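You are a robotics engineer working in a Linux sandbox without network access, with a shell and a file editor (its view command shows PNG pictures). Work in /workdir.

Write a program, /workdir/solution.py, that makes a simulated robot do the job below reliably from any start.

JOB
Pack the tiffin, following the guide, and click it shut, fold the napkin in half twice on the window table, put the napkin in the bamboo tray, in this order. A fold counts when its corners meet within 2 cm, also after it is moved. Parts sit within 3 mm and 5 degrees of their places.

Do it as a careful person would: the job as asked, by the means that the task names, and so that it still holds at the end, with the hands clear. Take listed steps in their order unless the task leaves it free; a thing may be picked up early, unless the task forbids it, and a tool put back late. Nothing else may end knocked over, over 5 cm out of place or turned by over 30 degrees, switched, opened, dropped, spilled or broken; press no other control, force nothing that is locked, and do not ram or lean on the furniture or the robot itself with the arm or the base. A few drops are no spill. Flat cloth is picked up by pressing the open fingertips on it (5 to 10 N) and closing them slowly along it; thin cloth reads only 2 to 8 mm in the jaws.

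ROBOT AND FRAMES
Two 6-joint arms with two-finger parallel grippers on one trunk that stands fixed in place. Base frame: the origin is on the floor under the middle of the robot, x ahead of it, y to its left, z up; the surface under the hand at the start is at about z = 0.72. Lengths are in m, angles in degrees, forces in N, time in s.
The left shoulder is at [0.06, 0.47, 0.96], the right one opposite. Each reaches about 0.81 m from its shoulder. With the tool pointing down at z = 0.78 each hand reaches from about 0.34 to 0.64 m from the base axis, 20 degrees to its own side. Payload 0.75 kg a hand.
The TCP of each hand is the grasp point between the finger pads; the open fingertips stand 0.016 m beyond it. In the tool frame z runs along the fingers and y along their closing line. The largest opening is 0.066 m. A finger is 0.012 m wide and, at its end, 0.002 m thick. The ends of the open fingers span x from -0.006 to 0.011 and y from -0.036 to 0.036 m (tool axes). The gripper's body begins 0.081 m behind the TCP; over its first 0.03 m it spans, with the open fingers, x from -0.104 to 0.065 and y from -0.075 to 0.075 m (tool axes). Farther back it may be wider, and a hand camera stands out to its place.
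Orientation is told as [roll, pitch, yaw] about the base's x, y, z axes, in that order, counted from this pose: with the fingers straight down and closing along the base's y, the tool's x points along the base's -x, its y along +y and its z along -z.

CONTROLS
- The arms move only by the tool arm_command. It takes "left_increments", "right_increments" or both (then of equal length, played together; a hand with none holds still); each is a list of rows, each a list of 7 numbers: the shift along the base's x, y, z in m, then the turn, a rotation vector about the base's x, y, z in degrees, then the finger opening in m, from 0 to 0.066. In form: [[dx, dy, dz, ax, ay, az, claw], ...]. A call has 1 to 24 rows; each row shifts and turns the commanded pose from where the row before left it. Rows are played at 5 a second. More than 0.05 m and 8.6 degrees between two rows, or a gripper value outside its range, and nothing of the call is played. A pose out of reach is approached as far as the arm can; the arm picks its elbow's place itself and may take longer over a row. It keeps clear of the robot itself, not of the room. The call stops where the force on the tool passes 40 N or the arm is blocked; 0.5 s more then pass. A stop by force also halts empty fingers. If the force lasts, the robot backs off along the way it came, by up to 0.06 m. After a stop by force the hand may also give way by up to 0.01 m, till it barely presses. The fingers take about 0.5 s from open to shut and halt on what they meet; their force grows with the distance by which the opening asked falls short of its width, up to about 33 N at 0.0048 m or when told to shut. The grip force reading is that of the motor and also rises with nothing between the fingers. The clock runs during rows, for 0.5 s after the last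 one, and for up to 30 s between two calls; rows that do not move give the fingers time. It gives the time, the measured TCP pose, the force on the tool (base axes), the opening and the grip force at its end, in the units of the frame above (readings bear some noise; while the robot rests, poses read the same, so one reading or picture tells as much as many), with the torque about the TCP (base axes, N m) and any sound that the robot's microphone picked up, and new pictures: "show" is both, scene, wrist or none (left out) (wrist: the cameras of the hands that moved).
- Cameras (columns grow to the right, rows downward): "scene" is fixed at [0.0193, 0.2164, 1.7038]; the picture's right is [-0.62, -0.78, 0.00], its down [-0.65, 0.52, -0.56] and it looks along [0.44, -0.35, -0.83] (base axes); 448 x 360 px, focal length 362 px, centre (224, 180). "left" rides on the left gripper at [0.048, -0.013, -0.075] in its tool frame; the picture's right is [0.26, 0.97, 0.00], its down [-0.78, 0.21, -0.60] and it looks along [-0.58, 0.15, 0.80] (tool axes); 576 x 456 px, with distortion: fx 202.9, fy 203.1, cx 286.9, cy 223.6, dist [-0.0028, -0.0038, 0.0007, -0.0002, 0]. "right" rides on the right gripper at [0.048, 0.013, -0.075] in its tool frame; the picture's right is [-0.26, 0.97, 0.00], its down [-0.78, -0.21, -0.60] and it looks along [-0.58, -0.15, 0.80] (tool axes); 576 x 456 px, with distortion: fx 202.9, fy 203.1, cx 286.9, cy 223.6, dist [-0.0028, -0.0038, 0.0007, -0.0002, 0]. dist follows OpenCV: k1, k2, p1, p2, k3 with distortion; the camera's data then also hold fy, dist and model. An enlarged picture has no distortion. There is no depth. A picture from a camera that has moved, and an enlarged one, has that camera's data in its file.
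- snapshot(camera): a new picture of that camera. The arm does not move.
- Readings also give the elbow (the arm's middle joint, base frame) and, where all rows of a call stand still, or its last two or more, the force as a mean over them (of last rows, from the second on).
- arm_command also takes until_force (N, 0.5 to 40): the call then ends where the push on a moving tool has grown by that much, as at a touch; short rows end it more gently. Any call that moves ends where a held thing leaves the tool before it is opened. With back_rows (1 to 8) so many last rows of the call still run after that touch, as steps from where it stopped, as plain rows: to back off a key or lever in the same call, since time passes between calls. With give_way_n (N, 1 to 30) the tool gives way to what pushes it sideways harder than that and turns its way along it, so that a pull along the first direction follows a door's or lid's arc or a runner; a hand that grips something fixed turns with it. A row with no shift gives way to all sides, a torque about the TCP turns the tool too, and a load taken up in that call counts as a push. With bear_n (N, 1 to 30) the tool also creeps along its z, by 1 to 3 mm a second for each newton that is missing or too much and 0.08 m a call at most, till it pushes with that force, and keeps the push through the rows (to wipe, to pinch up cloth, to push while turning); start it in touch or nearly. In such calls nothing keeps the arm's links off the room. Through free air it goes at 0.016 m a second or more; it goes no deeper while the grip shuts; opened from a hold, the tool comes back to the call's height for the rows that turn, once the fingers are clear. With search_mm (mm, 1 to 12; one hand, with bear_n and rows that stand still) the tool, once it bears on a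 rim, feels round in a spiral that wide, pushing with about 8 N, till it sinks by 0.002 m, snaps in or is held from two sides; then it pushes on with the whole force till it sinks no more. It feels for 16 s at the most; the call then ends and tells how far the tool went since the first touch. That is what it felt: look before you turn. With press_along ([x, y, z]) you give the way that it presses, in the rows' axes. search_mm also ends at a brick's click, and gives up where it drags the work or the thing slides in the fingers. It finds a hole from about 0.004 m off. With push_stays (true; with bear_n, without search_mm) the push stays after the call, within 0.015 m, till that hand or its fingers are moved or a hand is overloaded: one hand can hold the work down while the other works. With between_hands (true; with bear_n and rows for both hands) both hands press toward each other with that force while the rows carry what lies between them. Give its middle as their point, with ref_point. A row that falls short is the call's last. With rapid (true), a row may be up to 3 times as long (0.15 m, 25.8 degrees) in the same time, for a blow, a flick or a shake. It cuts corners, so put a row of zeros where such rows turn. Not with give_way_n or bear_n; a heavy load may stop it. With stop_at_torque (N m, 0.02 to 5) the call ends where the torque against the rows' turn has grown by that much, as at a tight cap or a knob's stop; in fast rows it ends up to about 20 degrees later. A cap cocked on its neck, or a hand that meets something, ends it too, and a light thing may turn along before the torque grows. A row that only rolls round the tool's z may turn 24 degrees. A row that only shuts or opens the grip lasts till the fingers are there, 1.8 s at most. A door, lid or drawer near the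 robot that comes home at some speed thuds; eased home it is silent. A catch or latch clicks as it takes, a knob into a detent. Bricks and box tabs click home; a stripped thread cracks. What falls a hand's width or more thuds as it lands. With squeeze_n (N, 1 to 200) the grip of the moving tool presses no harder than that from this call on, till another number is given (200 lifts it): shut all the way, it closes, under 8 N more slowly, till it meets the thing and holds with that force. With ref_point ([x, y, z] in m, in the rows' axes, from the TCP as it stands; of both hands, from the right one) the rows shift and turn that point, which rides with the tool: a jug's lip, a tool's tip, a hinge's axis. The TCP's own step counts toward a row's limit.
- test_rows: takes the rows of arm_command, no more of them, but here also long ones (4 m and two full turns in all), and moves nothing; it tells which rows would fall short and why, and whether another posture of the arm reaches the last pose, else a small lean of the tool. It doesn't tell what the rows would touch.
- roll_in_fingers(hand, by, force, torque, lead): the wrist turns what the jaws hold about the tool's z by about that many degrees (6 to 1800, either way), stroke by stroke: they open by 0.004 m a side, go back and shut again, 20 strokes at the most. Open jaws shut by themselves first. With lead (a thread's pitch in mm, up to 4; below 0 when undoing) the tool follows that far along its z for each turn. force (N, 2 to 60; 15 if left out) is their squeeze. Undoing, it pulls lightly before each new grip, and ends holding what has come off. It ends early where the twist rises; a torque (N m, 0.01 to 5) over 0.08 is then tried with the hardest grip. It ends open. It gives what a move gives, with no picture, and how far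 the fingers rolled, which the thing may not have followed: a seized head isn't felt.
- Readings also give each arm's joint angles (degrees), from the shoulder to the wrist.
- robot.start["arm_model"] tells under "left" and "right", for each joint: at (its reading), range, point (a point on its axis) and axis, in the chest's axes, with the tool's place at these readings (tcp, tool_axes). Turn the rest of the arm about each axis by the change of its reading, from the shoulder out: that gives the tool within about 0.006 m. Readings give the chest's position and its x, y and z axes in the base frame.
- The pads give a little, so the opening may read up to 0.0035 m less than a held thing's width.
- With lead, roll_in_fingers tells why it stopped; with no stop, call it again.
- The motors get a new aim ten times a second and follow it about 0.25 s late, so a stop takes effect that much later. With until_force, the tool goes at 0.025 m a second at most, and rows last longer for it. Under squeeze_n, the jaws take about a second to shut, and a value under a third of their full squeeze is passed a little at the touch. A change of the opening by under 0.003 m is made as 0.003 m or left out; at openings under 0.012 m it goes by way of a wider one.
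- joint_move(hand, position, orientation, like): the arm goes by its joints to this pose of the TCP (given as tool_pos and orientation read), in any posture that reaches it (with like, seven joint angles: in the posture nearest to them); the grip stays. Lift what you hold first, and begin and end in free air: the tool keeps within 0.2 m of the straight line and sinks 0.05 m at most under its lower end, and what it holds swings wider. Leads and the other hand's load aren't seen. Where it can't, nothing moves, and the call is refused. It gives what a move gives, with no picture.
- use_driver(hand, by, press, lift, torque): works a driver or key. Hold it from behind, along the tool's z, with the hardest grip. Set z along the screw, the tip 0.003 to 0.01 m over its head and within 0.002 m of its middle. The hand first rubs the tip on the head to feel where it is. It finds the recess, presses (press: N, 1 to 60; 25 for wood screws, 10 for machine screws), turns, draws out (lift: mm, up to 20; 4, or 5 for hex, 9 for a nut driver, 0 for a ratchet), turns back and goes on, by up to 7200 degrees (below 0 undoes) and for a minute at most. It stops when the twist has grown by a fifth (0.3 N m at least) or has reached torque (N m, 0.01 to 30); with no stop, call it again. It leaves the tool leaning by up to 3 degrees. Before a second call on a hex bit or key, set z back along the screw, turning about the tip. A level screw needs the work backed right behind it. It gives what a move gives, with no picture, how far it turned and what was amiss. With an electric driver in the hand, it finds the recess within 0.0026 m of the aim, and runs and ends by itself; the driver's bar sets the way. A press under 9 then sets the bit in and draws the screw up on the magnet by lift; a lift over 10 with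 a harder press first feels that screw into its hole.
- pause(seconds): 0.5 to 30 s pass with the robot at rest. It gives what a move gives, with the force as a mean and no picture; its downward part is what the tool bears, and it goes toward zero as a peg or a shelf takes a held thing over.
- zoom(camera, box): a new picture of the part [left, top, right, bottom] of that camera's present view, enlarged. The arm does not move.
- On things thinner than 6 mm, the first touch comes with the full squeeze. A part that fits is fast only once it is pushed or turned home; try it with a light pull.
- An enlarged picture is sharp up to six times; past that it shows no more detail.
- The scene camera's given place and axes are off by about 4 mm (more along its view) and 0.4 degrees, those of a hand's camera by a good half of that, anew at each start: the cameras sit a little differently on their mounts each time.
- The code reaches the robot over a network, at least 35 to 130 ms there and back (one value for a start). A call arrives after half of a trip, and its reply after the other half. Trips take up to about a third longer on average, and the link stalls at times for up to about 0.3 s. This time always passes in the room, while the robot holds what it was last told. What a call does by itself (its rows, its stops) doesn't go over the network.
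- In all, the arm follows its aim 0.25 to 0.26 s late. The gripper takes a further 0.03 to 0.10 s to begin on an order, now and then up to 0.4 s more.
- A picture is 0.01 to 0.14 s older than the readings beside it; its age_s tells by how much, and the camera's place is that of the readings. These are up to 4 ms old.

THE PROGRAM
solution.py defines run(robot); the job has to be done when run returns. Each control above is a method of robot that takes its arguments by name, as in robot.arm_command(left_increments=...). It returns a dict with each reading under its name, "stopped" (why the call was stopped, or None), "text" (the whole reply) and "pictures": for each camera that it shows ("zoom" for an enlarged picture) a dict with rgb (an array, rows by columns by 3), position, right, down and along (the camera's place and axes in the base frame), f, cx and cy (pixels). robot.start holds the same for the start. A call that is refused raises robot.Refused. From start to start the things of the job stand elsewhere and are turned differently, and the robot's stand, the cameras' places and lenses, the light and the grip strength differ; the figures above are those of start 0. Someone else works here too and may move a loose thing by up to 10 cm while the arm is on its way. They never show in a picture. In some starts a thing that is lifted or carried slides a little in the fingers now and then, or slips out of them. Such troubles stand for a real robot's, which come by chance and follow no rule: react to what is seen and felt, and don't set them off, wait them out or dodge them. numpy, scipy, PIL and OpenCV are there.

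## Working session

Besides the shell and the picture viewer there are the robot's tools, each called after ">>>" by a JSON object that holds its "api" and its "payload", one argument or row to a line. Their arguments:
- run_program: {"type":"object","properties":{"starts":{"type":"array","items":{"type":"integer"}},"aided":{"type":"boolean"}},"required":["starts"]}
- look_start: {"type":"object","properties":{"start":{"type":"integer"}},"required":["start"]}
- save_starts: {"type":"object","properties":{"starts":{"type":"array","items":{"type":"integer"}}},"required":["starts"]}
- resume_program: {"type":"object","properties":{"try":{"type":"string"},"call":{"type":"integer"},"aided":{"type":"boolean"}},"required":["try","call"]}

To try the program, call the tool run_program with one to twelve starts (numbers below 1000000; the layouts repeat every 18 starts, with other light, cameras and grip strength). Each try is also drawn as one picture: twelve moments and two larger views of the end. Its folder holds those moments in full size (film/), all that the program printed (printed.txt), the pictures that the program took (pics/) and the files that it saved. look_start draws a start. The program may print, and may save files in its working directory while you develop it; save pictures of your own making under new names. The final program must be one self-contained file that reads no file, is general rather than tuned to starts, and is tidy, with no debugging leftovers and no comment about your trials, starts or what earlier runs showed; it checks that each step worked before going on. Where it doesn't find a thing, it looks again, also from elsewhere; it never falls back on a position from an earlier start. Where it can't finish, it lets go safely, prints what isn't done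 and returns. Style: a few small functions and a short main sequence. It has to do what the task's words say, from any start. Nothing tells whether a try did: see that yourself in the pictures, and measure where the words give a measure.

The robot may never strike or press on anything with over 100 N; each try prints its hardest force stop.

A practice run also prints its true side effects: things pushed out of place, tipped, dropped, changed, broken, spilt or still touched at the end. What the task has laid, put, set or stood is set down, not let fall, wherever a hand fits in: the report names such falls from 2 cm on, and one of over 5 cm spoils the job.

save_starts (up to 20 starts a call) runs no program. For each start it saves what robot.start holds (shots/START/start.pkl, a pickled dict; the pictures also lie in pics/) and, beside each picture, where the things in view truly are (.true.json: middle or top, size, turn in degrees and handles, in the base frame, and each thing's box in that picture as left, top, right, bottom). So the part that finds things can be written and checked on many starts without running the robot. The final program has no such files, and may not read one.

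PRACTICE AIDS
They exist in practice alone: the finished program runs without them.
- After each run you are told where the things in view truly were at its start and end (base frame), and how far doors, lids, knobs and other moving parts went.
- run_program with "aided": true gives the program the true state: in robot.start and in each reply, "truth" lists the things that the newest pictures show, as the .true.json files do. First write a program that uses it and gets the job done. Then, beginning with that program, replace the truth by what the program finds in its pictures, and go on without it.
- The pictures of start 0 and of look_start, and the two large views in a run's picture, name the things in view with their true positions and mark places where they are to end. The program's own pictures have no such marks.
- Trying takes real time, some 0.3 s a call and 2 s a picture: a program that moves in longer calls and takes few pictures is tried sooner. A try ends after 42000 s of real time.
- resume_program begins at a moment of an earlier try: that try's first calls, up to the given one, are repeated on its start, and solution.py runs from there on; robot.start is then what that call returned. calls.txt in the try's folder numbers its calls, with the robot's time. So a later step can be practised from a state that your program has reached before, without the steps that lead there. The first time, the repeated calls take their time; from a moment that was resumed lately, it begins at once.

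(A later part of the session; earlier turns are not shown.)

```bash
cd /workdir && ls && wc -l src/* && cat t71.py && cat var.txt from.txt && cat t_h.py
```

```text
T0.pkl
__pycache__
a.py
an1.py
an10.py
an11.py
an12.py
an13.py
an14.py
an15.py
an16.py
an17.py
an18.py
an19.py
an2.py
an20.py
an21.py
an22.py
an23.py
an3.py
an4.py
an5.py
an6.py
an7.py
an8.py
an9.py
build.sh
cm.py
data
dbg.py
det.py
dev.py
dry.py
feas.py
final.sh
fit0.pkl
fit0.py
from.txt
head0.py
k.txt
kin.py
lib.py
lp.py
lv.py
mont.py
off.py
old
pics
plot.py
runs
sheet.py
shots
sk.py
solution.py
src
st.txt
start0
sv.py
t.py
t1.py
t10.py
t11.py
t12.py
t13.py
t14.py
t15.py
t16.py
t17.py
t18.py
t19.py
t2.py
t20.py
t21.py
t22.py
t23.py
t24.py
t25.py
t26.py
t27.py
t28.py
t29.py
t3.py
t30.py
t31.py
t32.py
t33.py
t34.py
t35.py
t36.py
t37.py
t38.py
t39.py
t4.py
t40.py
t41.py
t42.py
t43.py
t44.py
t45.py
t46.py
t47.py
t48.py
t49.py
t5.py
t51.py
t52.py
t53.py
t54.py
t55.py
t56.py
t57.py
t58.py
t59.py
t6.py
t60.py
t61.py
t62.py
t63.py
t7.py
t70.py
t71.py
t8.py
t9.py
t_c.py
t_collect.py
t_common.py
t_h.py
t_nap.py
t_naph.py
t_tif.py
tdry.py
v
var.txt
vc.py
vw.py
   82 src/10_head.py
  193 src/20_arm.py
  141 src/30_view.py
  116 src/40_calib.py
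  206 src/50_things.py
   69 src/55_survey.py
  365 src/60_tiffin.py
  605 src/70_napkin.py
   22 src/90_main.py
 1799 total
def run(robot):
    d=resumed(robot,open('/workdir/from.txt').read().strip()); R=d.R; R.opening=0.0
    d.look(R); top,base=('lid','green tin') if R.width>.01 else ('green tin','red tin'); gapz=.036 if top=='lid' else .043
    def rel():
        d.look(R); return np.array(d.true(top)[0]['centre'])-d.true(base)[0]['centre']-gapz*UP,d.true(top)[0]['tilt']
    m=lambda v:str((np.array(v)*1e3).round().astype(int).tolist()).replace(' ','')
    rot=R.rot
    try:
      for name,off in TRIALS:
        e,_=rel(); pos=R.pos-e+P(*off,0)/1e3
        R.move(pos+.012*UP,rot,step=.012,within=.001); e,t=rel(); b=np.array(d.true(base)[0]['centre']); print(name,m(e),'t',t,end=' -> ')
        R.move(pos+.004*UP,rot,step=.005,within=.0008)
        if name=='S0': R.move(pos-.002*UP,rot,step=.003); R.follow([(pos-.002*UP+s,rot) for s in [*ring(.003,0,10),.003*heading(0),0,0]])
        if name=='S1': R.follow([(pos+s,rot) for s in [*ring(.0028,.003,10),*ring(.005,.0025,16),*ring(.003,.001,10),0,-.002*UP,-.002*UP]])
        if name=='S2': r=play({R:[[0]*7]*3},bear_n=8,search_mm=7,press_along=list(unit(-UP-.25*unit(at(R.pos-R.shoulder,0)))))
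        e,t=rel(); print(m(e),'t',t,'base',m((np.array(d.true(base)[0]['centre'])-b)[:2]),'hand',m(R.pos-pos))
        if 'snap' in R.reply['text']: break
        if name=='S2': lift_off([R],.012)
        R.move(at(R.pos,pos[2]+.02),rot,step=.005,within=.002)
    except Trouble as e: print('TROUBLE',e)
[dict(TRIALS=[('S1',(4,0)),('S1',(0,-4)),('S1',(-4,0)),('S1',(0,5)),('S1',(0,0)),('S0',(0,3)),('S0',(3,0)),('S2',(0,4)),('S2',(-4,0))])]
153_start9
def hooks(d):
    L,R=d.L,d.R; d.ims=[]; d.stage=1; m=lambda v:str((np.array(v)*1e3).round().astype(int).tolist()).replace(' ',''); p=lambda *a:print(*a,end=' ')
    def add(im,tag):
        im=cv2.resize(im[...,::-1].clip(0,255).astype(np.uint8),(280,224)); cv2.putText(im,tag,(3,14),0,.5,(255,0,0),2); d.ims.append(im); n=(len(d.ims)+4)//5
        cv2.imwrite('m.png',np.vstack([np.hstack((d.ims+[d.ims[0]*0]*5)[5*i:5*i+5]) for i in range(n)]))
    def cam(A,tag): add(d.look(A,tag).rgb[20:360,75:500],tag)
    def pic(tag,h=.12): add(d.scene(at(corners(d).mean(0),.74),h)['pictures']['zoom']['rgb'],tag)
    def mx(): c=corners(d); return round(1e3*max(np.linalg.norm(u-q) for u in c for q in c))
    def pairs(way):
        c=corners(d); B=np.array([heading(way),heading(way+np.pi/2)]); i=np.argsort(c@heading(way)); a,b=sorted(i[:2]),sorted(i[2:]); d.order=(a,b)
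        return m([B@(c[a[1]]-c[a[0]]),B@(c[b[1]]-c[b[0]])])
    def four(way):
        c=corners(d); B=np.array([heading(way),heading(way+np.pi/2),UP]); a,b=getattr(d,'order',([0,3],[1,2])); return m((c[a]-c[b].mean(0))@B.T)
    def dbg(tag,*a):
        if DRY:
            if tag in('face','back','far','set','up','folded','mishap','passed','laid','stowed'): print(tag,*['%s %s q%s l%d'%(A.side[0],m(A.tip),np.degrees(A.q).round().astype(int),np.degrees(np.arccos(-A.rot[2,2]))) for A in (L,R)],a if tag=='mishap' else '')
            return
        if tag=='survey': return p('box',*([m(a[0].middle[:2]),round(np.degrees(a[0].angle))] if d.stage!=2 else []),m(a[0].sides))
        if tag=='hover': return np.linalg.norm(list(a[0].values()))>.008 and p('hov',m([v[:2] for v in a[0].values()]))
        if tag=='pressed': return p(''.join('%s%+.0f'%(A.side[0],v*1e3) for A,v in a[0].items()))
        if tag=='shut': return p('w',*['%.1f'%(A.width*1e3) for A in a[0]])
        if tag=='level': return 0 and p('~'+''.join('%s%+.1f/%+.1f'%(A.side[0],np.degrees(v),np.degrees(A.rot[2,1]-v)) for A,v in zip(*a)))
        if tag=='gathered': return p('<%s%+.0f,%.0f>'%(a[0].side[0],(a[1]+a[2])/2*1e3,(.032+a[2]-a[1])*1e3))
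        if tag=='see': return (cam(a[1],a[0]),p(a[0],'M%d'%mx())) if len(a)>1 else None
        if tag=='hang': d.look(L); c=corners(d); return p('hang',m([c[1,2]-c[2,2],c[0,2]-c[3,2]]))
        if tag=='table': return p('table',m(a[0][1]),'%.1f %.0f'%(np.degrees(a[1]),a[2]))
        if tag=='slid': return p('slid',m(a[0][:2]))
        if tag=='face': cam(L,tag); c=corners(d); return p('face %.1f'%(L.width*1e3),'M%d'%mx() if d.stage>2 else m([(L.tip-mine(d,u))@L.rot[:,2] for u in c if gap(u,L.tip)<.08]))
        if tag=='passed': cam(R,tag); return p('passed %.1f'%(R.width*1e3),'M%d'%mx())
        if tag=='laid': cam(R,tag); return p('laid M%d'%mx())
        if tag=='stowed': d.look(R); pic('tray',.16); return print('TRAY',four(a[0]),'MAX',mx(),m((np.array(d.true('napkin')[0]['centre'])-d.true('bamboo tray')[0]['centre'])),d.true('napkin')[0]['lies_open'],'t=%.0f'%R.reply['t'])
        if tag=='in tray': return print('in tray',m(a[0].sides),m(a[1][:2]))
        if tag=='back': return p('back',pairs(a[1]))
        if tag=='drawn': return p('d%+.0f'%(a[0]*1e3))
        if tag=='end': return p('end',m(a[0]))
        if tag=='far': c=corners(d); d.k=c[:,2].argsort()[:2]; d.c=c[d.k].mean(0); return p('far',m(a[0][:2]),round(np.degrees(a[1])),'d%.0f'%((a[0]-L.tip)@heading(a[1])*1e3))
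        if tag=='set': cam(L,tag); return p('moved',m((corners(d)[d.k].mean(0)-d.c)[:2]),'b%.0f'%np.degrees(-L.rot[:,2]@heading(a[1])),'set',four(a[1]))
        if tag=='up': a[0] is L and cam(L,tag); return a[0] is L and p('up',four(a[1]))
        if tag=='folded': d.stage=3; cam(L,tag); return print('\n  F2',four(a[1]),'MAX',mx())
        if tag=='raised': cam(R,tag); return p('w%.1f'%(R.width*1e3),*([four(np.pi/2)] if d.stage==3 else []))
        if tag=='entry':
            t=mine(d,d.true('bamboo tray')[0]['centre']); return p('tray',m((t-a[0].pos)[:2]),'%.2f'%a[0].support)
        if tag=='mishap':
            pic(tag,.2); d.mishaps=getattr(d,'mishaps',0)+1
            if d.mishaps>globals().get('RETRIES',0): raise Trouble('stop')
            return
        if tag=='left':
            d.look(R if d.stage==3 else L)
            if d.stage==1: pic('fold1',.18); print('\n  F1',pairs(a[0]+np.pi/2))
            d.stage+=1
    def look(arm): return d.look(arm)
    globals().update(DEBUG=dbg,look=look)
    if DRY:
        y=float(os.environ.get('YAW',0)); bx=lambda p,s,a:Box(p,np.array(s),a,turn(a*UP).T[:2]); d.boxes=[bx(P(*eval(os.environ.get('AT','.4,.07')),.72),(.26,.26),y),bx(P(.417,.01,.72),(.13,.26),FIRST_WAY+y/3),bx(P(.365,.195,.72),(.13,.13),D(125)),bx(P(.36,-.32,.72),(.13,.13),0),bx(P(.36,-.28,.72),(.13,.13),0)]
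        class Fake:
            def __init__(s,*a): s.points=np.array([[.438,.17]])
            def box(s,n): return d.boxes.pop(0)
            def recentre(s,b): return b.middle
        def srv(arm,guess,near=0,inner=survey):
            b=d.boxes[0]; print('survey',m(guess),m(b.middle),round(np.degrees(near))); return inner(arm,b.middle,near)
        globals().update(survey=srv,Cloth=Fake,stripes=lambda *a:0,gathered=lambda *a:.032,hem=lambda *a:0,weave=lambda v,p,w:w,table_edge=lambda arm:(arm.move(*arm.reaching(P(.38,.28,.9),hand_pose(0))),(P(.45,float(os.environ.get('Y',.3)),TABLE_Z),0))[1])
def resumed(robot,folder):
    import glob
    VAR=eval(open('/workdir/var.txt').read()); k=int(open('/workdir/k.txt').read()); open('/workdir/k.txt','w').write(str(k+1)); V=VAR[k%len(VAR)]; globals().update(V)
    r=robot.snapshot(camera='scene'); f='/workdir/runs/%s/state.pkl'%globals().get('FROM',folder)
    d=Dev(robot,f); d.note(r); hooks(d)
    for A in (d.L,d.R): A.opening=A.width*(A.width>.005)
    return d
```

```bash
cd /workdir && cat src/10_head.py src/20_arm.py src/30_view.py
```

```text
"""Pack the tiffin, fold the napkin twice and lay it in the bamboo tray."""
import re
from collections import namedtuple
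from contextlib import suppress
from itertools import product

import cv2
import numpy as np
from scipy.ndimage import map_coordinates
from scipy.optimize import least_squares
from scipy.spatial import cKDTree
from scipy.spatial.transform import Rotation

TABLE_Z, BOARD_Z, TRAY_FLOOR = 0.720, 0.729, 0.733
BOARD_HALF = np.array([0.165, 0.300])
OPEN = 0.066
TIP = np.array([0.004, 0.0, 0.016])            # the fingertips' middle, in tool axes
UP = np.array([0.0, 0.0, 1.0])
DOWN_POSE = np.diag([-1.0, 1.0, -1.0])


class Trouble(Exception):
    """A step that cannot be finished."""


class Mishap(Trouble):
    """Something went wrong, and the step may be tried again."""


# ---------------------------------------------------------------- geometry

def turn(vector):
    return Rotation.from_rotvec(vector).as_matrix()


def turn_between(a, b):
    """The rotation vector, in base axes, that takes orientation a to b."""
    return Rotation.from_matrix(b @ a.T).as_rotvec()


def heading(angle):
    return np.array([np.cos(angle), np.sin(angle), 0.0])


def bearing(vector):
    return np.arctan2(vector[1], vector[0])


def wrap(angle, period=2 * np.pi):
    return (angle + period / 2) % period - period / 2


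def unit(v):
    return v / np.linalg.norm(v, axis=-1, keepdims=True)


def limited(vector, most):
    return vector * most / max(most, np.linalg.norm(vector))


def at(point, z):
    return np.array([point[0], point[1], z])


def gap(a, b):
    """The distance between two points on the plan."""
    return float(np.hypot(a[0] - b[0], a[1] - b[1]))


def leaning(lean, toward):
    """The turn that swings a hand's fingertips by an angle toward a bearing."""
    return turn(lean * np.cross(heading(toward), UP))


def hand_pose(yaw, lean=0.0, toward=0.0):
    """Fingers down, turned by yaw, and then leant."""
    return leaning(lean, toward) @ turn(yaw * UP) @ DOWN_POSE


def tip_pose(tip, rot):
    """The pose of the TCP that puts the fingertips at tip."""
    return tip - rot @ TIP, rot

# ---------------------------------------------------------------- arms

class Arm:
    """One arm. Poses are true ones: the readings corrected by the calibrated joint offsets."""
    JOINTS = [0, 1, 3, 4, 5, 6]
    FRICTION = np.radians([0.27, 0.60, 0.42, 0.12, 0.18, 0.22])   # command lead that starts a joint

    def __init__(self, robot, side):
        self.robot, self.side = robot, side
        model, chest = robot.start["arm_model"][side], np.array(robot.start["chest position"])
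        self.zero = np.radians(model["at"])[self.JOINTS]
        self.limits = np.radians(model["range"])[self.JOINTS]
        self.points = np.array(model["point"])[self.JOINTS] + chest
        self.axes = unit(np.array(model["axis"])[self.JOINTS])
        self.tcp = np.array(model["tcp"]) + chest
        self.tool = Rotation.from_matrix(np.transpose(model["tool_axes"])).as_matrix()
        self.shoulder = self.points[1]
        self.offsets, self.mount, self.lead = np.zeros(6), np.zeros(6), np.zeros(6)
        self.opening = OPEN
        self.read(robot.start)

    def forward(self, q):
        """Tool position, orientation and Jacobian at joint angles q."""
        rot, shift, axes, points = np.eye(3), np.zeros(3), [], []
        for axis, point, step in zip(self.axes, self.points, turn(self.axes * (q - self.zero)[:, None])):
            axes.append(rot @ axis)
            points.append(rot @ point + shift)
            shift, rot = rot @ (point - step @ point) + shift, rot @ step
        pos = rot @ self.tcp + shift
        return pos, rot @ self.tool, np.hstack([np.cross(axes, pos - points), axes]).T

    def inverse(self, pos, rot, q):
        for _ in range(30):
            p, r, jac = self.forward(q)
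            error = np.r_[pos - p, turn_between(r, rot)]
            if np.abs(error).max() < 2e-5:
                return q
            step = np.linalg.solve(jac.T @ jac + 1e-5 * np.eye(6), jac.T @ error)
            q = q + step / max(1.0, np.abs(step).max() / 0.4)
        return None

    def read(self, reply):
        self.reply = reply
        rot = Rotation.from_euler("xyz", reply[f"{self.side}_orientation"], degrees=True).as_matrix()
        q = np.radians(reply[f"{self.side}_joint angles"])[self.JOINTS]
        pos, model_rot, jac = self.forward(q)
        error = np.r_[reply[f"{self.side}_tool_pos"] - pos, turn_between(model_rot, rot @ DOWN_POSE)]
        weight = np.array([1, 1, 1, 0.1, 0.1, 0.1])
        self.q = q + np.linalg.lstsq(np.vstack([jac * weight[:, None], 0.1 * np.eye(6)]),
                                     np.r_[error * weight, np.zeros(6)], rcond=None)[0]
        self.width, self.squeeze = reply[f"{self.side}_width"], reply[f"{self.side}_grip_force"]
        self.force = np.array(reply[f"{self.side}_ft_force"])

    @property
    def pos(self):
        return self.forward(self.q + self.offsets)[0]

    @property
    def rot(self):
        return self.forward(self.q + self.offsets)[1]

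    @property
    def tip(self):
        """The middle between the fingertips."""
        return self.pos + self.rot @ TIP

    def trace(self, poses, q=None):
        """Joint readings along a list of poses, or None if the arm cannot follow them."""
        path = [(self.q if q is None else q) + self.offsets]
        for pos, rot in poses:
            path.append(self.inverse(pos, rot, path[-1]))
            if path[-1] is None or (np.abs(path[-1] - self.offsets - self.limits.T) < 0.005).any():
                return None
        return np.array(path[1:]) - self.offsets

    def line(self, pos, rot, step=0.03):
        """Poses on the straight way from here to a pose; the wrist rolls the way that its range allows."""
        p, r = self.pos, self.rot
        goal = self.posture(pos, rot)
        roll = 0.0 if goal is None else (goal - self.q - self.offsets)[5] * (self.axes[5] @ self.tool[:, 2])
        spin = turn_between(r @ turn(roll * UP), rot)
        angle = np.linalg.norm(spin + roll * r[:, 2]) if abs(roll) < 0.3 else np.linalg.norm(spin) + abs(roll)
        count = int(max(np.linalg.norm(pos - p) / step, angle / np.radians(7))) + 1
        return [(p + (pos - p) * k, turn(spin * k) @ r @ turn(roll * k * UP)) for k in np.arange(1, count + 1) / count]

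    def posture(self, pos, rot, margin=0.03):
        """The joint angles, elbow up and wrist bent, that reach a pose with this much to spare; or None."""
        q = np.array([0.0, 0.3, 1.5, 0.0, 1.2, 0.0])
        q[0] = self.axes[0, 2] * bearing(pos - 0.2 * rot[:, 2] - self.shoulder)
        _, near, jac = self.forward(q)
        q[5] = turn_between(near, rot) @ jac[3:, 5]
        q = self.inverse(pos, rot, q)
        if q is None:
            return None
        q[5] = wrap(q[5])
        inside = (np.abs(q - self.offsets - self.limits.mean(1)) < np.ptp(self.limits, axis=1) / 2 - margin).all()
        return q if inside and q[4] > 0.15 else None

    def reaching(self, tip, rot, toward=None):
        """The pose with the fingertips at tip, leant from rot toward a bearing no more than the reach asks."""
        toward = bearing(tip - self.shoulder) if toward is None else toward
        for lean in np.arange(0, 1.0, 0.04):
            pose = tip_pose(tip, leaning(lean, toward) @ rot)
            q = self.posture(*pose, margin=0.1)
            if q is not None and q[2] > 0.7:
                return pose
        return tip_pose(tip, rot)

    def rows(self, path):
        """Increments along a joint path, each joint led by its friction; and the last aim."""
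        last, rows = self.q, []
        pos, rot, _ = self.forward(last + self.lead)
        for q in path:
            self.lead = np.clip(self.lead + 8 * (q - last), -self.FRICTION, self.FRICTION)
            p, r, _ = self.forward(q + self.lead)
            shift, spin = limited(p - pos, 0.049), limited(turn_between(rot, r), 0.148)
            rows.append([*shift, *np.degrees(spin), self.opening])
            last, pos, rot = q, pos + shift, turn(spin) @ rot
        return rows, last + self.lead

    def follow(self, poses, **options):
        return follow({self: poses}, **options)

    def move(self, pos, rot=None, step=0.03, within=None, **options):
        """Go straight to a pose; with `within`, correct until the TCP is that near."""
        rot = self.rot if rot is None else rot
        self.follow(self.line(pos, rot, step), **options)
        for _ in range(6 if within else 0):
            if np.linalg.norm(self.pos - pos) < within:
                break
            self.follow(self.line(pos, rot, step))
        return self.reply

    def grip(self, opening, rows=1, **options):
        """Take the fingers to an opening in so many rows."""
        start, self.opening = min(self.width, OPEN), opening
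        return play({self: [[0] * 6 + [w] for w in np.linspace(start, opening, rows + 1)[1:]]}, **options)


def play(rows, **options):
    """Play the rows of one arm, or of both at once; "short" tells after which row an arm fell short."""
    arms = list(rows)
    for first in range(0, len(rows[arms[0]]), 24):
        increments = {f"{arm.side}_increments": rows[arm][first:first + 24] for arm in arms}
        reply = arms[0].robot.arm_command(**increments, **options)
        short = re.search(r"out of reach.*?row (\d+)", reply["text"])
        reply["short"] = short and first + int(short[1])
        if reply["stopped"] or short:
            break
    for arm in arms:
        arm.read(reply)
    return reply


def follow(poses, **options):
    """Take one arm, or both in step, through closely spaced poses."""
    plans = {}
    for arm, way in poses.items():
        path = arm.trace(way)
        if path is None:
            raise Mishap(f"the {arm.side} arm cannot reach {np.round(way[-1][0], 3)}")
        plans[arm] = arm.rows(path)
    reply = play({arm: rows for arm, (rows, _) in plans.items()}, **options)
    for arm, (_, aim) in plans.items():
        arm.lead = np.clip(aim - arm.q, -1.3 * arm.FRICTION, 1.3 * arm.FRICTION) * (not reply["stopped"] and not reply["short"])
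    if reply["stopped"]:
        raise Mishap(reply["stopped"])
    if reply["short"] and len(poses) > 1 and any(np.linalg.norm(arm.pos - way[reply["short"] - 1][0]) > 0.015 for arm, way in poses.items()):
        raise Mishap("the hands cannot keep in step")
    if reply["short"] and reply["short"] < len(way):
        return follow({arm: way[reply["short"]:] for arm, way in poses.items()}, **options)
    return reply


def sweep(ways, step=0.02):
    """Take one arm, or both in step, through poses that may lie far apart."""
    last, poses = [(arm.pos, arm.rot) for arm in ways], {arm: [] for arm in ways}
    for goals in zip(*ways.values()):
        legs = [(pos, rot, goal[0] - pos, turn_between(rot, goal[1])) for (pos, rot), goal in zip(last, goals)]
        count = 1 + int(max(max(np.linalg.norm(shift) / step, np.linalg.norm(spin) / 0.11) for *_, shift, spin in legs))
        for arm, (pos, rot, shift, spin) in zip(ways, legs):
            poses[arm] += [(pos + shift * k, turn(spin * k) @ rot) for k in np.arange(1, count + 1) / count]
        last = goals
    return follow(poses)


def settle(goals, within=0.002):
    """Bring one hand, or both, to rest at poses."""
    for _ in range(5):
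        sweep({arm: [goal] for arm, goal in goals.items()})
        if all(np.linalg.norm(arm.pos - pos) < within for arm, (pos, _) in goals.items()):
            break

# ---------------------------------------------------------------- pictures

# One finger in tool axes, y counted outward from the jaw's face: its outline, and the
# three straight edges that the hand camera sees against the room.
FINGER_PARTS = ([(0.009, 0, 0.016), (-0.001, 0, 0.016), (0.009, 0.002, 0.016),
                 (-0.023, 0.004, -0.055), (0.019, 0.003, -0.036), (0.019, 0.021, -0.036)],
                [(0.026, 0.003, -0.041), (0.026, 0.028, -0.041), (-0.021, 0.004, -0.05), (0.026, 0.006, -0.06),
                 (0.026, 0.028, -0.06), (-0.018, 0.005, -0.078), (0.018, 0.028, -0.074)])
FINGER_EDGES = np.array([[(-0.0011, -0.0006, 0.0144), (-0.0209, 0.0045, -0.0447)],
                         [(0.0087, -0.0003, 0.0153), (-0.0005, -0.0007, 0.0144)],
                         [(0.0083, 0.0018, 0.0155), (0.0170, 0.0168, -0.0247)]])


def finger_points(points, side, width):
    return (np.asarray(points) + [0, width / 2, 0]) * [1, side, 1]


class View:
    """A picture without distortion, and the true place of its camera."""

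    def __init__(self, picture, arm=None):
        self.f, self.middle = picture["f"], np.array([picture["cx"], picture["cy"]]) - 0.5
        rgb = np.asarray(picture["rgb"], np.float32)
        if picture.get("dist") is not None:
            lens = [np.array([[self.f, 0, self.middle[0]], [0, fy, self.middle[1]], [0, 0, 1]])
                    for fy in (picture.get("fy", self.f), self.f)]
            rgb = cv2.undistort(rgb, lens[0], np.array(picture["dist"], float), None, lens[1])
        self.rgb = cv2.GaussianBlur(rgb, (0, 0), 0.7)
        self.pos = np.array(picture["position"], float)
        self.rot = Rotation.from_matrix(np.transpose([picture[k] for k in ("right", "down", "along")])).as_matrix()
        self.free = np.zeros(rgb.shape[:2], np.float32)
        self.free[3:-3, 3:-3] = 1
        self.layers = np.dstack([self.tints(), 0.5 * self.warmth(), 0.25 * np.log(self.light() + 20)])
        self.arm = arm
        if arm:
            self.q, self.width = arm.q, arm.width
            pos, rot, _ = arm.forward(self.q)
            self.seat = (self.pos - pos) @ rot, rot.T @ self.rot
            self.place(arm.offsets, arm.mount)
            for side in (-1, 1):
                for part in FINGER_PARTS:
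                    self.hide(self.from_tool(finger_points(part, side, self.width)), self.f / 50)

    def place(self, offsets, mount):
        self.tcp, self.tool, _ = self.arm.forward(self.q + offsets)
        self.pos = self.tcp + self.tool @ (self.seat[0] + mount[:3])
        self.rot = self.tool @ turn(mount[3:]) @ self.seat[1]

    def from_tool(self, points):
        return self.tcp + points @ self.tool.T

    def project(self, points):
        local = (points - self.pos) @ self.rot
        return self.f * local[..., :2] / np.maximum(local[..., 2:], 1e-3) + self.middle

    def ground(self, pixels, z):
        """Where the rays of these pixels meet the level z."""
        flat = (np.asarray(pixels) - self.middle) / self.f
        rays = np.concatenate([flat, np.ones_like(flat[..., :1])], -1) @ self.rot.T
        return self.pos + rays * (z - self.pos[2]) / np.minimum(rays[..., 2:], -1e-3)

    def hide(self, points, margin=0):
        """Mark what lies behind the hull of these points as not seen."""
        hull = cv2.convexHull(np.int32(np.clip(self.project(points), -3000, 3000)))
        cv2.fillConvexPoly(self.free, hull, 0)
        cv2.polylines(self.free, [hull], True, 0, 1 + int(2 * margin))

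    def light(self):
        return self.rgb.mean(2)

    def warmth(self):
        """From about -0.3 (the board) over 0 (steel) and 0.4 (wood) to 0.7 (a laddoo)."""
        return (self.rgb[..., 0] - self.rgb[..., 2]) / (self.rgb[..., 0] + self.rgb[..., 2] + 10)

    def tints(self):
        """Red against blue and green against both, in units of the light around."""
        red, green, blue = np.moveaxis(self.rgb, 2, 0)
        around = cv2.blur(self.light(), (31, 31)) + 30
        return np.dstack([(red - blue) / around, (2 * green - red - blue) / around])


def look(arm):
    """A new view from a hand's camera."""
    return View(arm.robot.snapshot(camera=arm.side)["pictures"][arm.side], arm)


def overview(robot, centre, half):
    """An enlarged view from the scene camera of what lies this near to a point."""
    scene = View(robot.start["pictures"]["scene"])
    pixels = scene.project(centre + half * np.array([heading(a) for a in np.arange(8) * np.pi / 4]))
    size = scene.rgb.shape[1::-1]
    box = [*np.clip(pixels.min(0), 0, size), *np.clip(pixels.max(0), 0, size)]
    return View(robot.zoom(camera="scene", box=[float(side) for side in box])["pictures"]["zoom"])


def sample(image, pixels):
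    """An image's values at pixels of any shape; zero outside it."""
    if image.ndim == 3:
        return np.stack([sample(image[..., k], pixels) for k in range(image.shape[2])], -1)
    return map_coordinates(image, [pixels[..., 1], pixels[..., 0]], order=1)


def normals(pixels, inside):
    """Unit normals of a convex outline in a picture, pointing away from a pixel inside."""
    along = np.gradient(pixels, axis=0)
    across = unit(along[:, ::-1] * [1, -1] + 1e-9)
    return across * np.sign(((pixels - inside) * across).sum(1, keepdims=True))


def find_edges(image, pixels, outward, reach, least):
    """The steepest step within reach of each pixel along its normal, and whether it is clear.

    A grey image has to rise outward. In a view's layers any change counts, but growing light less.
    """
    steps = np.arange(-reach - 1.5, reach + 1.6, 0.5)
    profile = sample(image, pixels[:, None] + outward[:, None] * steps[:, None])
    rise = profile[:, 4:] - profile[:, :-4]
    if rise.ndim == 3:
        rise[..., -1] = np.minimum(rise[..., -1], 0.4 * rise[..., -1])
        rise = np.linalg.norm(rise, axis=2)
    best, rows = rise[:, 1:-1].argmax(1) + 1, np.arange(len(pixels))
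    before, peak, after = rise[rows, best - 1], rise[rows, best], rise[rows, best + 1]
    shift = steps[best + 2] + 0.25 * (after - before) / np.maximum(2 * peak - before - after, 1e-6)
    clear = (peak > least) & (peak >= np.maximum(before, after))
    return pixels + outward * np.where(clear, shift, 0)[:, None], clear


def finger_marks(view, reach):
    """Points on the fingers' edges in tool axes, the pixels that show them, and their normals."""
    points, found, across, light = [], [], [], view.light()
    for side in (-1, 1):
        inside = view.project(view.from_tool(finger_points((0.002, 0.003, -0.005), side, view.width)))
        for (a, b), count in zip(FINGER_EDGES, (10, 4, 10)):
            edge = finger_points(a + (b - a) * np.linspace(0.2, 0.8, count)[:, None], side, view.width)
            pixels = view.project(view.from_tool(edge))
            outward = normals(pixels, inside)
            pixels, clear = find_edges(np.sqrt(light), pixels, outward, reach, 1.0)
            points.append(edge[clear]), found.append(pixels[clear]), across.append(outward[clear])
    return np.vstack(points), np.vstack(found), np.vstack(across)
```

```bash
cd /workdir && cat src/60_tiffin.py src/90_main.py
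```

```text
# ---------------------------------------------------------------- handling

# wall: how far from its middle a thing is pinched; level: the fingertips' height over its origin;
# widths: what the jaws read on it; squeeze: the force to hold it with; lean: the best lean of the hand;
# play: how far it may sit from where it was taken, in tool axes (three shifts and three turns).
Grip = namedtuple("Grip", "wall level openings widths squeeze lean play")
TIN_GRIP = Grip(0.055, -0.024, (0.024, 0.014), (0.001, 0.008), 200, 0, (0.01, 0.01, 0.002, 0.02, 0.02, 0.02))
GRIPS = {
    "red tin": TIN_GRIP, "green tin": TIN_GRIP,
    "lid": Grip(0, 0.009, (0.045,), (0.014, 0.030), 200, 0, (0.01, 0.001, 0.002, 0.01, 0.03, 0.01)),
    "roti": Grip(0, -0.001, (0.038, 0.030), (0.014, 0.027), 8, 0, (0.01, 0.001, 0.0003, 0.002, 0.005, 0.01)),
    "laddoo": Grip(0, -0.002, (0.054, 0.043), (0.028, 0.040), 8, 0.26, (0.01, 0.0005, 0.002, 0.01, 0.01, 0.01)),
}


def hand_points(opening):
    """Points on the fingers, the gripper's body and the cameras in tool axes, and the room that each needs."""
    fingers = [(0.004 + x * (0.006 + 0.3 * up), side * (opening / 2 + y * (0.002 + 0.3 * up)), 0.016 - up)
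               for up in np.arange(0, 0.08, 0.006) for x in (-1, 0, 1) for y in (0, 1) for side in (-1, 1)]
    body = [(x, y, z) for x in np.linspace(-0.104, 0.065, 9) for y in np.linspace(-0.075, 0.075, 7) for z in (-0.081, -0.11)]
    body += [(x, y, z) for x, z in ((0.065, -0.07), (0.035, -0.06), (-0.16, -0.13)) for y in (-0.02, 0.01, 0.04)]
    return np.array(fingers + body), np.r_[np.zeros(len(fingers)), np.full(len(body), 0.005)]


def room(bench, thing, pose, opening):
    """The least gap between the hand at a pose and all but this thing."""
    points, needs = hand_points(opening)
    points = pose[0] + points @ pose[1].T
    gaps = [other.distance(points) for other in bench.things if other is not thing and gap(other.pos, pose[0]) < 0.3]
    local, own = [(p - at(bench.board, TABLE_Z)) @ turn(bench.board[2] * UP) for p in (points, thing.pos)]
    foot = max(0.195, own[0] + 0.03)                                  # the guide leans back behind the board
    gaps += [0.87 * (foot + 0.55 * local[:, 2] - local[:, 0]), local[:, 2]]
    return (np.min(gaps, 0) - needs).min()


def away(rot):
    """The way by which a hand comes and goes: along its fingers, but steeper if they lean far."""
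    return unit(UP - rot[2, 1] * rot[:, 1] - rot[:, 2])


def feasible(bench, thing, pose, opening):
    """Whether the hand can come to a pose, touching nothing but with the very fingertips."""
    way = [(pose[0] + back * away(pose[1]), pose[1]) for back in (0, 0.02, 0.05, 0.09)]
    return (all(room(bench, thing, step, opening) > least for step, least in zip(way, (-0.004, 0, 0, 0)))
            and all(bench.arm.posture(*step, 0.02) is not None for step in way))


def inner_pose(food, point, yaw, tin):
    """The hand's orientation at a point in a tin: it leans clear of the wall."""
    outward, share = bearing(point - tin.pos), min(1.0, gap(point, tin.pos) / 0.022)
    if food.kind == "roti":
        return hand_pose(wrap(yaw, np.pi), 0.07 * share, outward)
    return hand_pose(outward, GRIPS[food.kind].lean * share, outward)


def plan_grasp(bench, thing, goal=None):
    """The best pose and opening to take a thing, or None; with a goal, such that it can be set down level there."""
    arm, grip, plans = bench.arm, GRIPS[thing.kind], []
    for tin in bench.things:
        if tin.kind.endswith("tin") and thing in bench.contents(tin):
            return *tip_pose(thing.pos + grip.level * UP, inner_pose(thing, thing.pos, thing.yaw, tin)), grip.openings[-1]
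    yaws = thing.yaw + np.arange(0, 2 * np.pi, np.pi if thing.kind == "roti" else np.pi / 10)
    leans = np.arange(0, 0.25 if goal is not None and thing.kind == "roti" else 0.95, 0.1)
    for yaw, wall, lean in product(yaws, {grip.wall, -grip.wall}, leans):
        tip = thing.pos + wall * heading(yaw + np.pi / 2) + grip.level * UP
        for side in (0,) if not lean else np.arange(4) * np.pi / 2 if thing.small and lean < 0.45 else (0, np.pi):
            pose, tilt = tip_pose(tip, hand_pose(yaw, lean, yaw + side)), gap(lean * heading(side), (grip.lean, 0))
            twist = abs(wrap(yaw - bearing(tip - arm.shoulder))) + 0.5 * abs(wrap(yaw - bearing(-arm.rot[:, 0])))
            plans += [(min(room(bench, thing, pose, opening), 0.006) + 0.15 * opening - 0.012 * tilt - 0.0006 * twist, pose, opening)
                      for opening in grip.openings]
    for _, (pos, rot), opening in sorted(plans, key=lambda plan: -plan[0]):
        arrives = goal is None or thing.small or arm.posture(pos + goal - thing.pos + 0.03 * UP, rot, 0.06) is not None
        if arrives and feasible(bench, thing, (pos, rot), opening):
            return pos, rot, opening
    return None


def travel(bench, pos, rot):
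    """Go up, across above everything, and down to a pose."""
    arm, height = bench.arm, max(thing.pos[2] + thing.shape.top for thing in bench.things) + 0.055
    if gap(arm.pos, pos) > 0.04 or np.linalg.norm(turn_between(arm.rot, rot)) > 0.3:
        if arm.tip[2] < height - 0.015:
            arm.move(*arm.reaching(at(arm.tip, height), arm.rot))
        arm.move(*arm.reaching(at(pos + rot @ TIP, max(height, (pos + rot @ TIP)[2])), rot))
    arm.move(pos, rot, within=0.002)


def look_down(bench, point, height, turned=0.0):
    """A view from the hand's camera, set right above a point."""
    arm, yaw = bench.arm, bearing(point - bench.arm.shoulder) + turned
    spot = arm.shoulder + limited(at(point + 0.005 * heading(yaw) - arm.shoulder, 0), 0.62)
    arm.opening = OPEN
    travel(bench, *arm.reaching(at(spot, height), hand_pose(yaw)))
    return look(arm)


def recover(bench, thing):
    """Look for a thing from above: round where it was, and then all over the board."""
    height = max(other.pos[2] + other.shape.top for other in bench.things) + 0.1
    views = [look_down(bench, thing.pos, height, turned) for turned in (0, 1.2)]
    sighting = bench.seek(thing, views, 0.2)
    if not sighting:
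        sighting = bench.seek(thing, views + survey_board(bench.arm, bench.board), 0.5)
    if not sighting:
        raise Trouble(f"the {thing.kind} is not to be found")
    bench.update(thing, sighting)


def inspect(bench, tin, *foods):
    """Look straight down on a tin, and see where it and these things in it are."""
    view = look_down(bench, tin.pos, tin.pos[2] + 0.055)
    for thing in (tin, *foods):
        if not bench.confirm(thing, view):
            recover(bench, thing)
    DEBUG("inspect", (tin, *foods))


class Hold:
    """A thing in the fingers, and where it sits in them."""

    def __init__(self, arm, thing):
        self.arm, self.thing, self.grip = arm, thing, GRIPS[thing.kind]
        self.pos, self.rot = (thing.pos - arm.pos) @ arm.rot, arm.rot.T @ thing.rot
        self.pos[1], self.upright = np.sign(self.pos[1]) * self.grip.wall, arm.rot

    def firm(self):
        return self.grip.widths[0] < self.arm.width < self.grip.widths[1]

    def check(self):
        if not self.firm():
            raise Mishap(f"the {self.thing.kind} is not in the fingers")

    def measure(self):
        """Look where it sits now; give the view, with the thing blotted out."""
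        self.check()
        view = look(self.arm)
        seen = Thing(self.thing.kind, view.from_tool(self.pos))
        seen.rot = view.tool @ self.rot
        if seen.fit([view], np.array(self.grip.play), view.tool).support > 0.2:
            self.pos = (seen.pos - view.tcp) @ view.tool
        DEBUG("held", self, seen)
        view.hide(np.vstack([seen.points(), seen.points() - (not seen.small) * seen.shape.height * UP]), 4)
        return view

    def pose(self, goal, rot):
        """The hand's pose, turned so, that brings the thing's foot to where it stands at goal."""
        return goal - rot @ self.pos + limited(self.thing.shape.height * at(rot @ self.rot @ UP, 0), 0.003), rot


def take(bench, thing, pos, rot, opening):
    """Go to a thing, see that it is still there, and lift it; tell whether it was."""
    arm, grip = bench.arm, GRIPS[thing.kind]
    arm.opening = opening
    for rise in (0.05, 0.0):
        planned, yaw = thing.pos, thing.yaw
        travel(bench, pos + (rise + thing.shape.top - grip.level + 0.012) * away(rot), rot)
        if not bench.confirm(thing, look(arm)):
            recover(bench, thing)
            return False
        spin = (thing.kind == "roti") * wrap(thing.yaw - yaw, np.pi)
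        if gap(thing.pos, planned) > 0.008 or abs(spin) > 0.15:
            return False
        pos, rot = thing.pos + turn(spin * UP) @ (pos - planned), turn(spin * UP) @ rot
    arm.move(pos + 0.012 * away(rot), rot, step=0.012, within=0.0015)
    arm.move(pos, rot, step=0.006, within=0.0012)
    arm.grip(0.0, squeeze_n=grip.squeeze)
    bench.hold = Hold(arm, thing)
    DEBUG("gripped", bench.hold, pos)
    arm.move(pos + 0.04 * away(rot), rot, step=0.012)
    bench.hold.check()
    return True


def set_down(bench, goal, rot, clear, opening, drop=-0.002, shake=0.0):
    """Lower the held thing from so far above its goal, shake it into its seat, open the fingers and draw them out."""
    arm, hold = bench.arm, bench.hold
    pos, rot = hold.pose(goal, rot)
    arm.move(pos + clear * UP, rot, step=0.012, within=0.001)
    arm.move(pos + max(drop, 0.003) * UP, rot, step=0.005, within=0.0008)
    if drop < 0.003:
        arm.move(pos + drop * UP, rot, step=0.003)
    if shake:
        arm.follow([(pos + drop * UP + shift, rot) for shift in [*ring(shake, 0, 10), shake * heading(0), 0, 0]])
    hold.check()
    DEBUG("down", hold, pos)
    bench.hold, hold.thing.pos, hold.thing.rot = None, goal, turn(bearing(rot @ hold.rot[:, 0]) * UP)
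    arm.grip(opening, 3)
    DEBUG("open", hold, pos)
    arm.follow([(pos + drop * UP + rise * away(rot), rot) for rise in (0.003, 0.006, 0.01, 0.015, 0.022, 0.032, 0.045, 0.06)])


def free_spots(bench, thing):
    """Places on the board in easy reach: first the near ones with room all round."""
    xs, ys = (np.linspace(-half, half, int(half / 0.01)) for half in BOARD_HALF - thing.shape.radius - 0.03)
    grid = on_board(bench.board, np.array([(x, y, BOARD_Z) for x in xs for y in ys]))
    spots = np.array([spot for spot in grid if 0.33 < gap(spot, bench.arm.shoulder) < (0.61 if thing.small else 0.53)])
    others = [other for other in bench.things if other is not thing and other not in bench.contents(thing)]
    roomy = np.minimum(np.min([other.distance(spots) for other in others], 0), thing.shape.radius + 0.07)
    return spots[np.argsort(0.05 * np.linalg.norm(spots - thing.pos, axis=1) - roomy)], others


def put_aside(bench):
    """Set the held thing down on a free part of the board, so that it stands level."""
    hold, shoulder = bench.hold, bench.arm.shoulder
    for spot in free_spots(bench, hold.thing)[0]:
        goal = spot + hold.thing.shape.height * UP
        rot = turn(hold.thing.small * wrap(bearing(goal - shoulder) - bearing(hold.thing.pos - shoulder)) * UP) @ hold.upright
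        rot = hand_pose(bearing(goal - shoulder)) if hold.thing.kind == "laddoo" else rot
        if feasible(bench, hold.thing, hold.pose(goal, rot), hold.grip.openings[0]):
            travel(bench, *hold.pose(goal + 0.03 * UP, rot))
            return set_down(bench, goal, rot, 0.012, hold.grip.openings[0])
    raise Trouble(f"there is no room to put down the {hold.thing.kind}")


def drag_stack(bench, tin, thing):
    """Pinch the top tin's rim and draw the stack away from a thing."""
    arm, (spots, others) = bench.arm, free_spots(bench, tin)
    for spot in spots:
        way = at(tin.pos, BOARD_Z) + np.linspace(0.1, 1, 10)[:, None] * at(spot - tin.pos, 0)
        if gap(spot, tin.pos) < 0.14 and gap(spot, thing.pos) > gap(tin.pos, thing.pos) + 0.03 and min(other.distance(way).min() for other in others) > TIN_RADIUS:
            break
    else:
        raise Trouble("there is no room to move the tiffin to")
    shift, arm.opening = at(spot - tin.pos, 0), 0.024
    pos, rot = tip_pose(tin.pos + 0.055 * unit(shift) - 0.012 * UP, hand_pose(wrap(bearing(shift) + np.pi / 2, np.pi)))
    travel(bench, pos + 0.025 * UP, rot)
    arm.move(pos, rot, step=0.008, within=0.002)
    arm.grip(0.0, squeeze_n=200)
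    arm.move(pos + shift, rot, step=0.005)
    arm.grip(0.024, 2)
    arm.move(arm.pos + 0.05 * UP, step=0.01)
    bench.update(tin, Thing(tin.kind, tin.pos + shift))
    inspect(bench, tin)


def fetch(bench, thing, goal, stack):
    """Get a thing into the fingers; where it is hard to get at, look again, and move it or the stack."""
    sure = False
    for _ in range(8):
        if bench.hold:
            return bench.hold
        if plan := plan_grasp(bench, thing, goal):
            take(bench, thing, *plan)
        elif not sure:
            recover(bench, thing)
        elif plan := plan_grasp(bench, thing):
            if take(bench, thing, *plan):
                put_aside(bench)
        elif stack.kind != "yellow tin" and gap(stack.pos, thing.pos) < 0.25:
            drag_stack(bench, stack, thing)
        else:
            break
        sure = not plan
    raise Mishap(f"the {thing.kind} cannot be taken")


def regain(bench):
    """After a mishap: go up, and if the held thing has got away, look for it."""
    arm, hold = bench.arm, bench.hold
    arm.grip(arm.opening, 2)
    below = arm.pos + arm.rot @ hold.pos if hold else None
    arm.move(*arm.reaching(arm.tip - 0.04 * arm.rot[:, 2], arm.rot))
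    if hold and not hold.firm():
        bench.hold, thing = None, hold.thing
        thing.pos = at(below, BOARD_Z + thing.shape.height)
        recover(bench, thing)


def persist(step, bench, thing, *place):
    """Repeat a step till it is seen to have worked."""
    for _ in range(6):
        try:
            if step(bench, thing, *place):
                return
        except Mishap as mishap:
            print(f"{thing.kind}: {mishap}; trying again")
            regain(bench)
    raise Trouble(f"the {thing.kind} is not in its place")


# ---------------------------------------------------------------- the tiffin

# Per piece: its place in the tin, in the board's axes, and how high over its middle the fingertips have to stay.
ROTI_SLOTS = [(0, 0.024, -0.005), (0, -0.024, -0.005), (0, 0, 0.01)]
LADDOO_SLOTS = [(0.0195 * x, 0.0195 * y, 0.001) for x, y in ((1, -1), (-1, 1), (1, 1), (-1, -1))]


def seat(tier, base):
    """Where a tin or the lid sits on the tin below it."""
    return base.pos + (tier.shape.height - NESTING) * UP


def press_home(bench, tier):
    """Press on the middle of a tin's floor, or on the lid's knob; tell whether it is heard to catch."""
    arm, outward = bench.arm, unit(at(tier.pos - bench.arm.shoulder, 0))
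    level = tier.pos[2] + (tier.shape.top if tier.kind == "lid" else FLOOR - tier.shape.height)
    down = -UP - 0.25 * outward                 # the soft arm would slide outward under a push straight down
    arm.opening = 0.008
    pos, rot = arm.reaching(at(tier.pos, level), hand_pose(bearing(outward)))
    travel(bench, pos + 0.006 * UP, rot)
    for force in (8, 16, 23, 30):
        reply = play({arm: [[0] * 6 + [arm.opening]] * 7}, bear_n=force, press_along=list(unit(down)))
        DEBUG("press", force, pos)
        if "heard: snap" in reply["text"]:
            break
    for _ in range(6):
        if arm.pos[2] < pos[2] + 0.02:
            play({arm: [[*(-0.008 * down), 0, 0, 0, arm.opening]] * 4})
    return "heard: snap" in reply["text"]


def stack(bench, tier, base):
    """Set a tin or the lid on the top tin and press it home."""
    hold = fetch(bench, tier, seat(tier, base), base)
    rot = hand_pose(bearing(base.pos - bench.arm.shoulder))
    aside = rot @ ([0.02, -0.14, 0.06] if hold.pos[1] >= 0 else [0, 0.12, 0.06])     # from here the base is in sight
    travel(bench, *bench.arm.reaching(hold.pose(seat(tier, base) - aside, rot)[0] + rot @ TIP, rot))
    if not bench.confirm(base, hold.measure()):
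        put_aside(bench)
        recover(bench, base)
        return False
    bench.arm.move(*hold.pose(seat(tier, base) + 0.035 * UP, hold.upright))
    hold.measure()
    set_down(bench, seat(tier, base), hold.upright, 0.012, hold.grip.openings[-1], shake=0.003)
    inspect(bench, tier)
    if gap(tier.pos, base.pos) > 0.006 or not press_home(bench, tier):
        return False
    bench.things = [thing for thing in bench.things if thing is tier or gap(thing.pos, tier.pos) > 0.05]
    return True


def pack(bench, food, tin, slot):
    """Lay a roti or a laddoo at its place in a tin."""
    offset, yaw = turn(bench.board[2] * UP) @ at(slot, food.shape.height + FLOOR - tin.shape.height), bench.board[2]
    hold = fetch(bench, food, tin.pos + offset, tin)
    rot, planned = inner_pose(food, tin.pos + offset, yaw, tin), tin.pos
    travel(bench, *hold.pose(tin.pos + 0.055 * UP, rot))
    if not bench.confirm(tin, hold.measure()):
        put_aside(bench)
        recover(bench, tin)
    if not bench.hold or gap(tin.pos, planned) > 0.008:
        return False
    drop = np.clip(slot[2] + TIP[2] - hold.pos[2], 0, 0.015)
    set_down(bench, tin.pos + offset, rot, food.shape.height + food.shape.top, hold.grip.openings[-1], drop)
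    inspect(bench, tin, food)
    food.tries += 1
    return gap(food.pos, tin.pos + offset) < (0.003 if food.tries < 3 and any(slot[:2]) else 0.012)


def next_food(bench, kind, tin):
    """The nearest loose piece that is easy to take."""
    loose = sorted(set(bench.all(kind)) - set(bench.contents(tin)), key=lambda food: gap(food.pos, bench.arm.shoulder))
    return next((food for food in loose if plan_grasp(bench, food, tin.pos)), loose[0])


def pack_tiffin(bench):
    """Follow the guide: the red tin, three rotis, the green tin, four laddoos, the lid."""
    (yellow,), (red,), (green,), (lid,) = map(bench.all, ("yellow tin", "red tin", "green tin", "lid"))
    inspect(bench, yellow)
    for tin, base, kind, slots in ((red, yellow, "roti", ROTI_SLOTS), (green, red, "laddoo", LADDOO_SLOTS)):
        persist(stack, bench, tin, base)
        for slot in slots:
            persist(pack, bench, next_food(bench, kind, tin), tin, slot)
    persist(stack, bench, lid, green)


# ---------------------------------------------------------------- the job

def run(robot):
    left, right = Arm(robot, "left"), Arm(robot, "right")
    undone = ["pack the tiffin", "fold the napkin twice", "put the napkin in the tray"]
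    try:
        park(left)
        bench, views = take_stock(right)
        pack_tiffin(bench)
        undone.pop(0)
        calibrate_both(left, bench, views)
        near = bench.board[0] - TABLE_EDGE
        box = fold_napkin(left, right, near)
        undone.pop(0)
        fetch_napkin(left, right, box, near)
        stow_napkin(bench)
    except (Trouble, robot.Refused) as trouble:
        print(f"Not done: {'; '.join(undone)} ({trouble})")
    for arm in (left, right):
        retire(arm)
```

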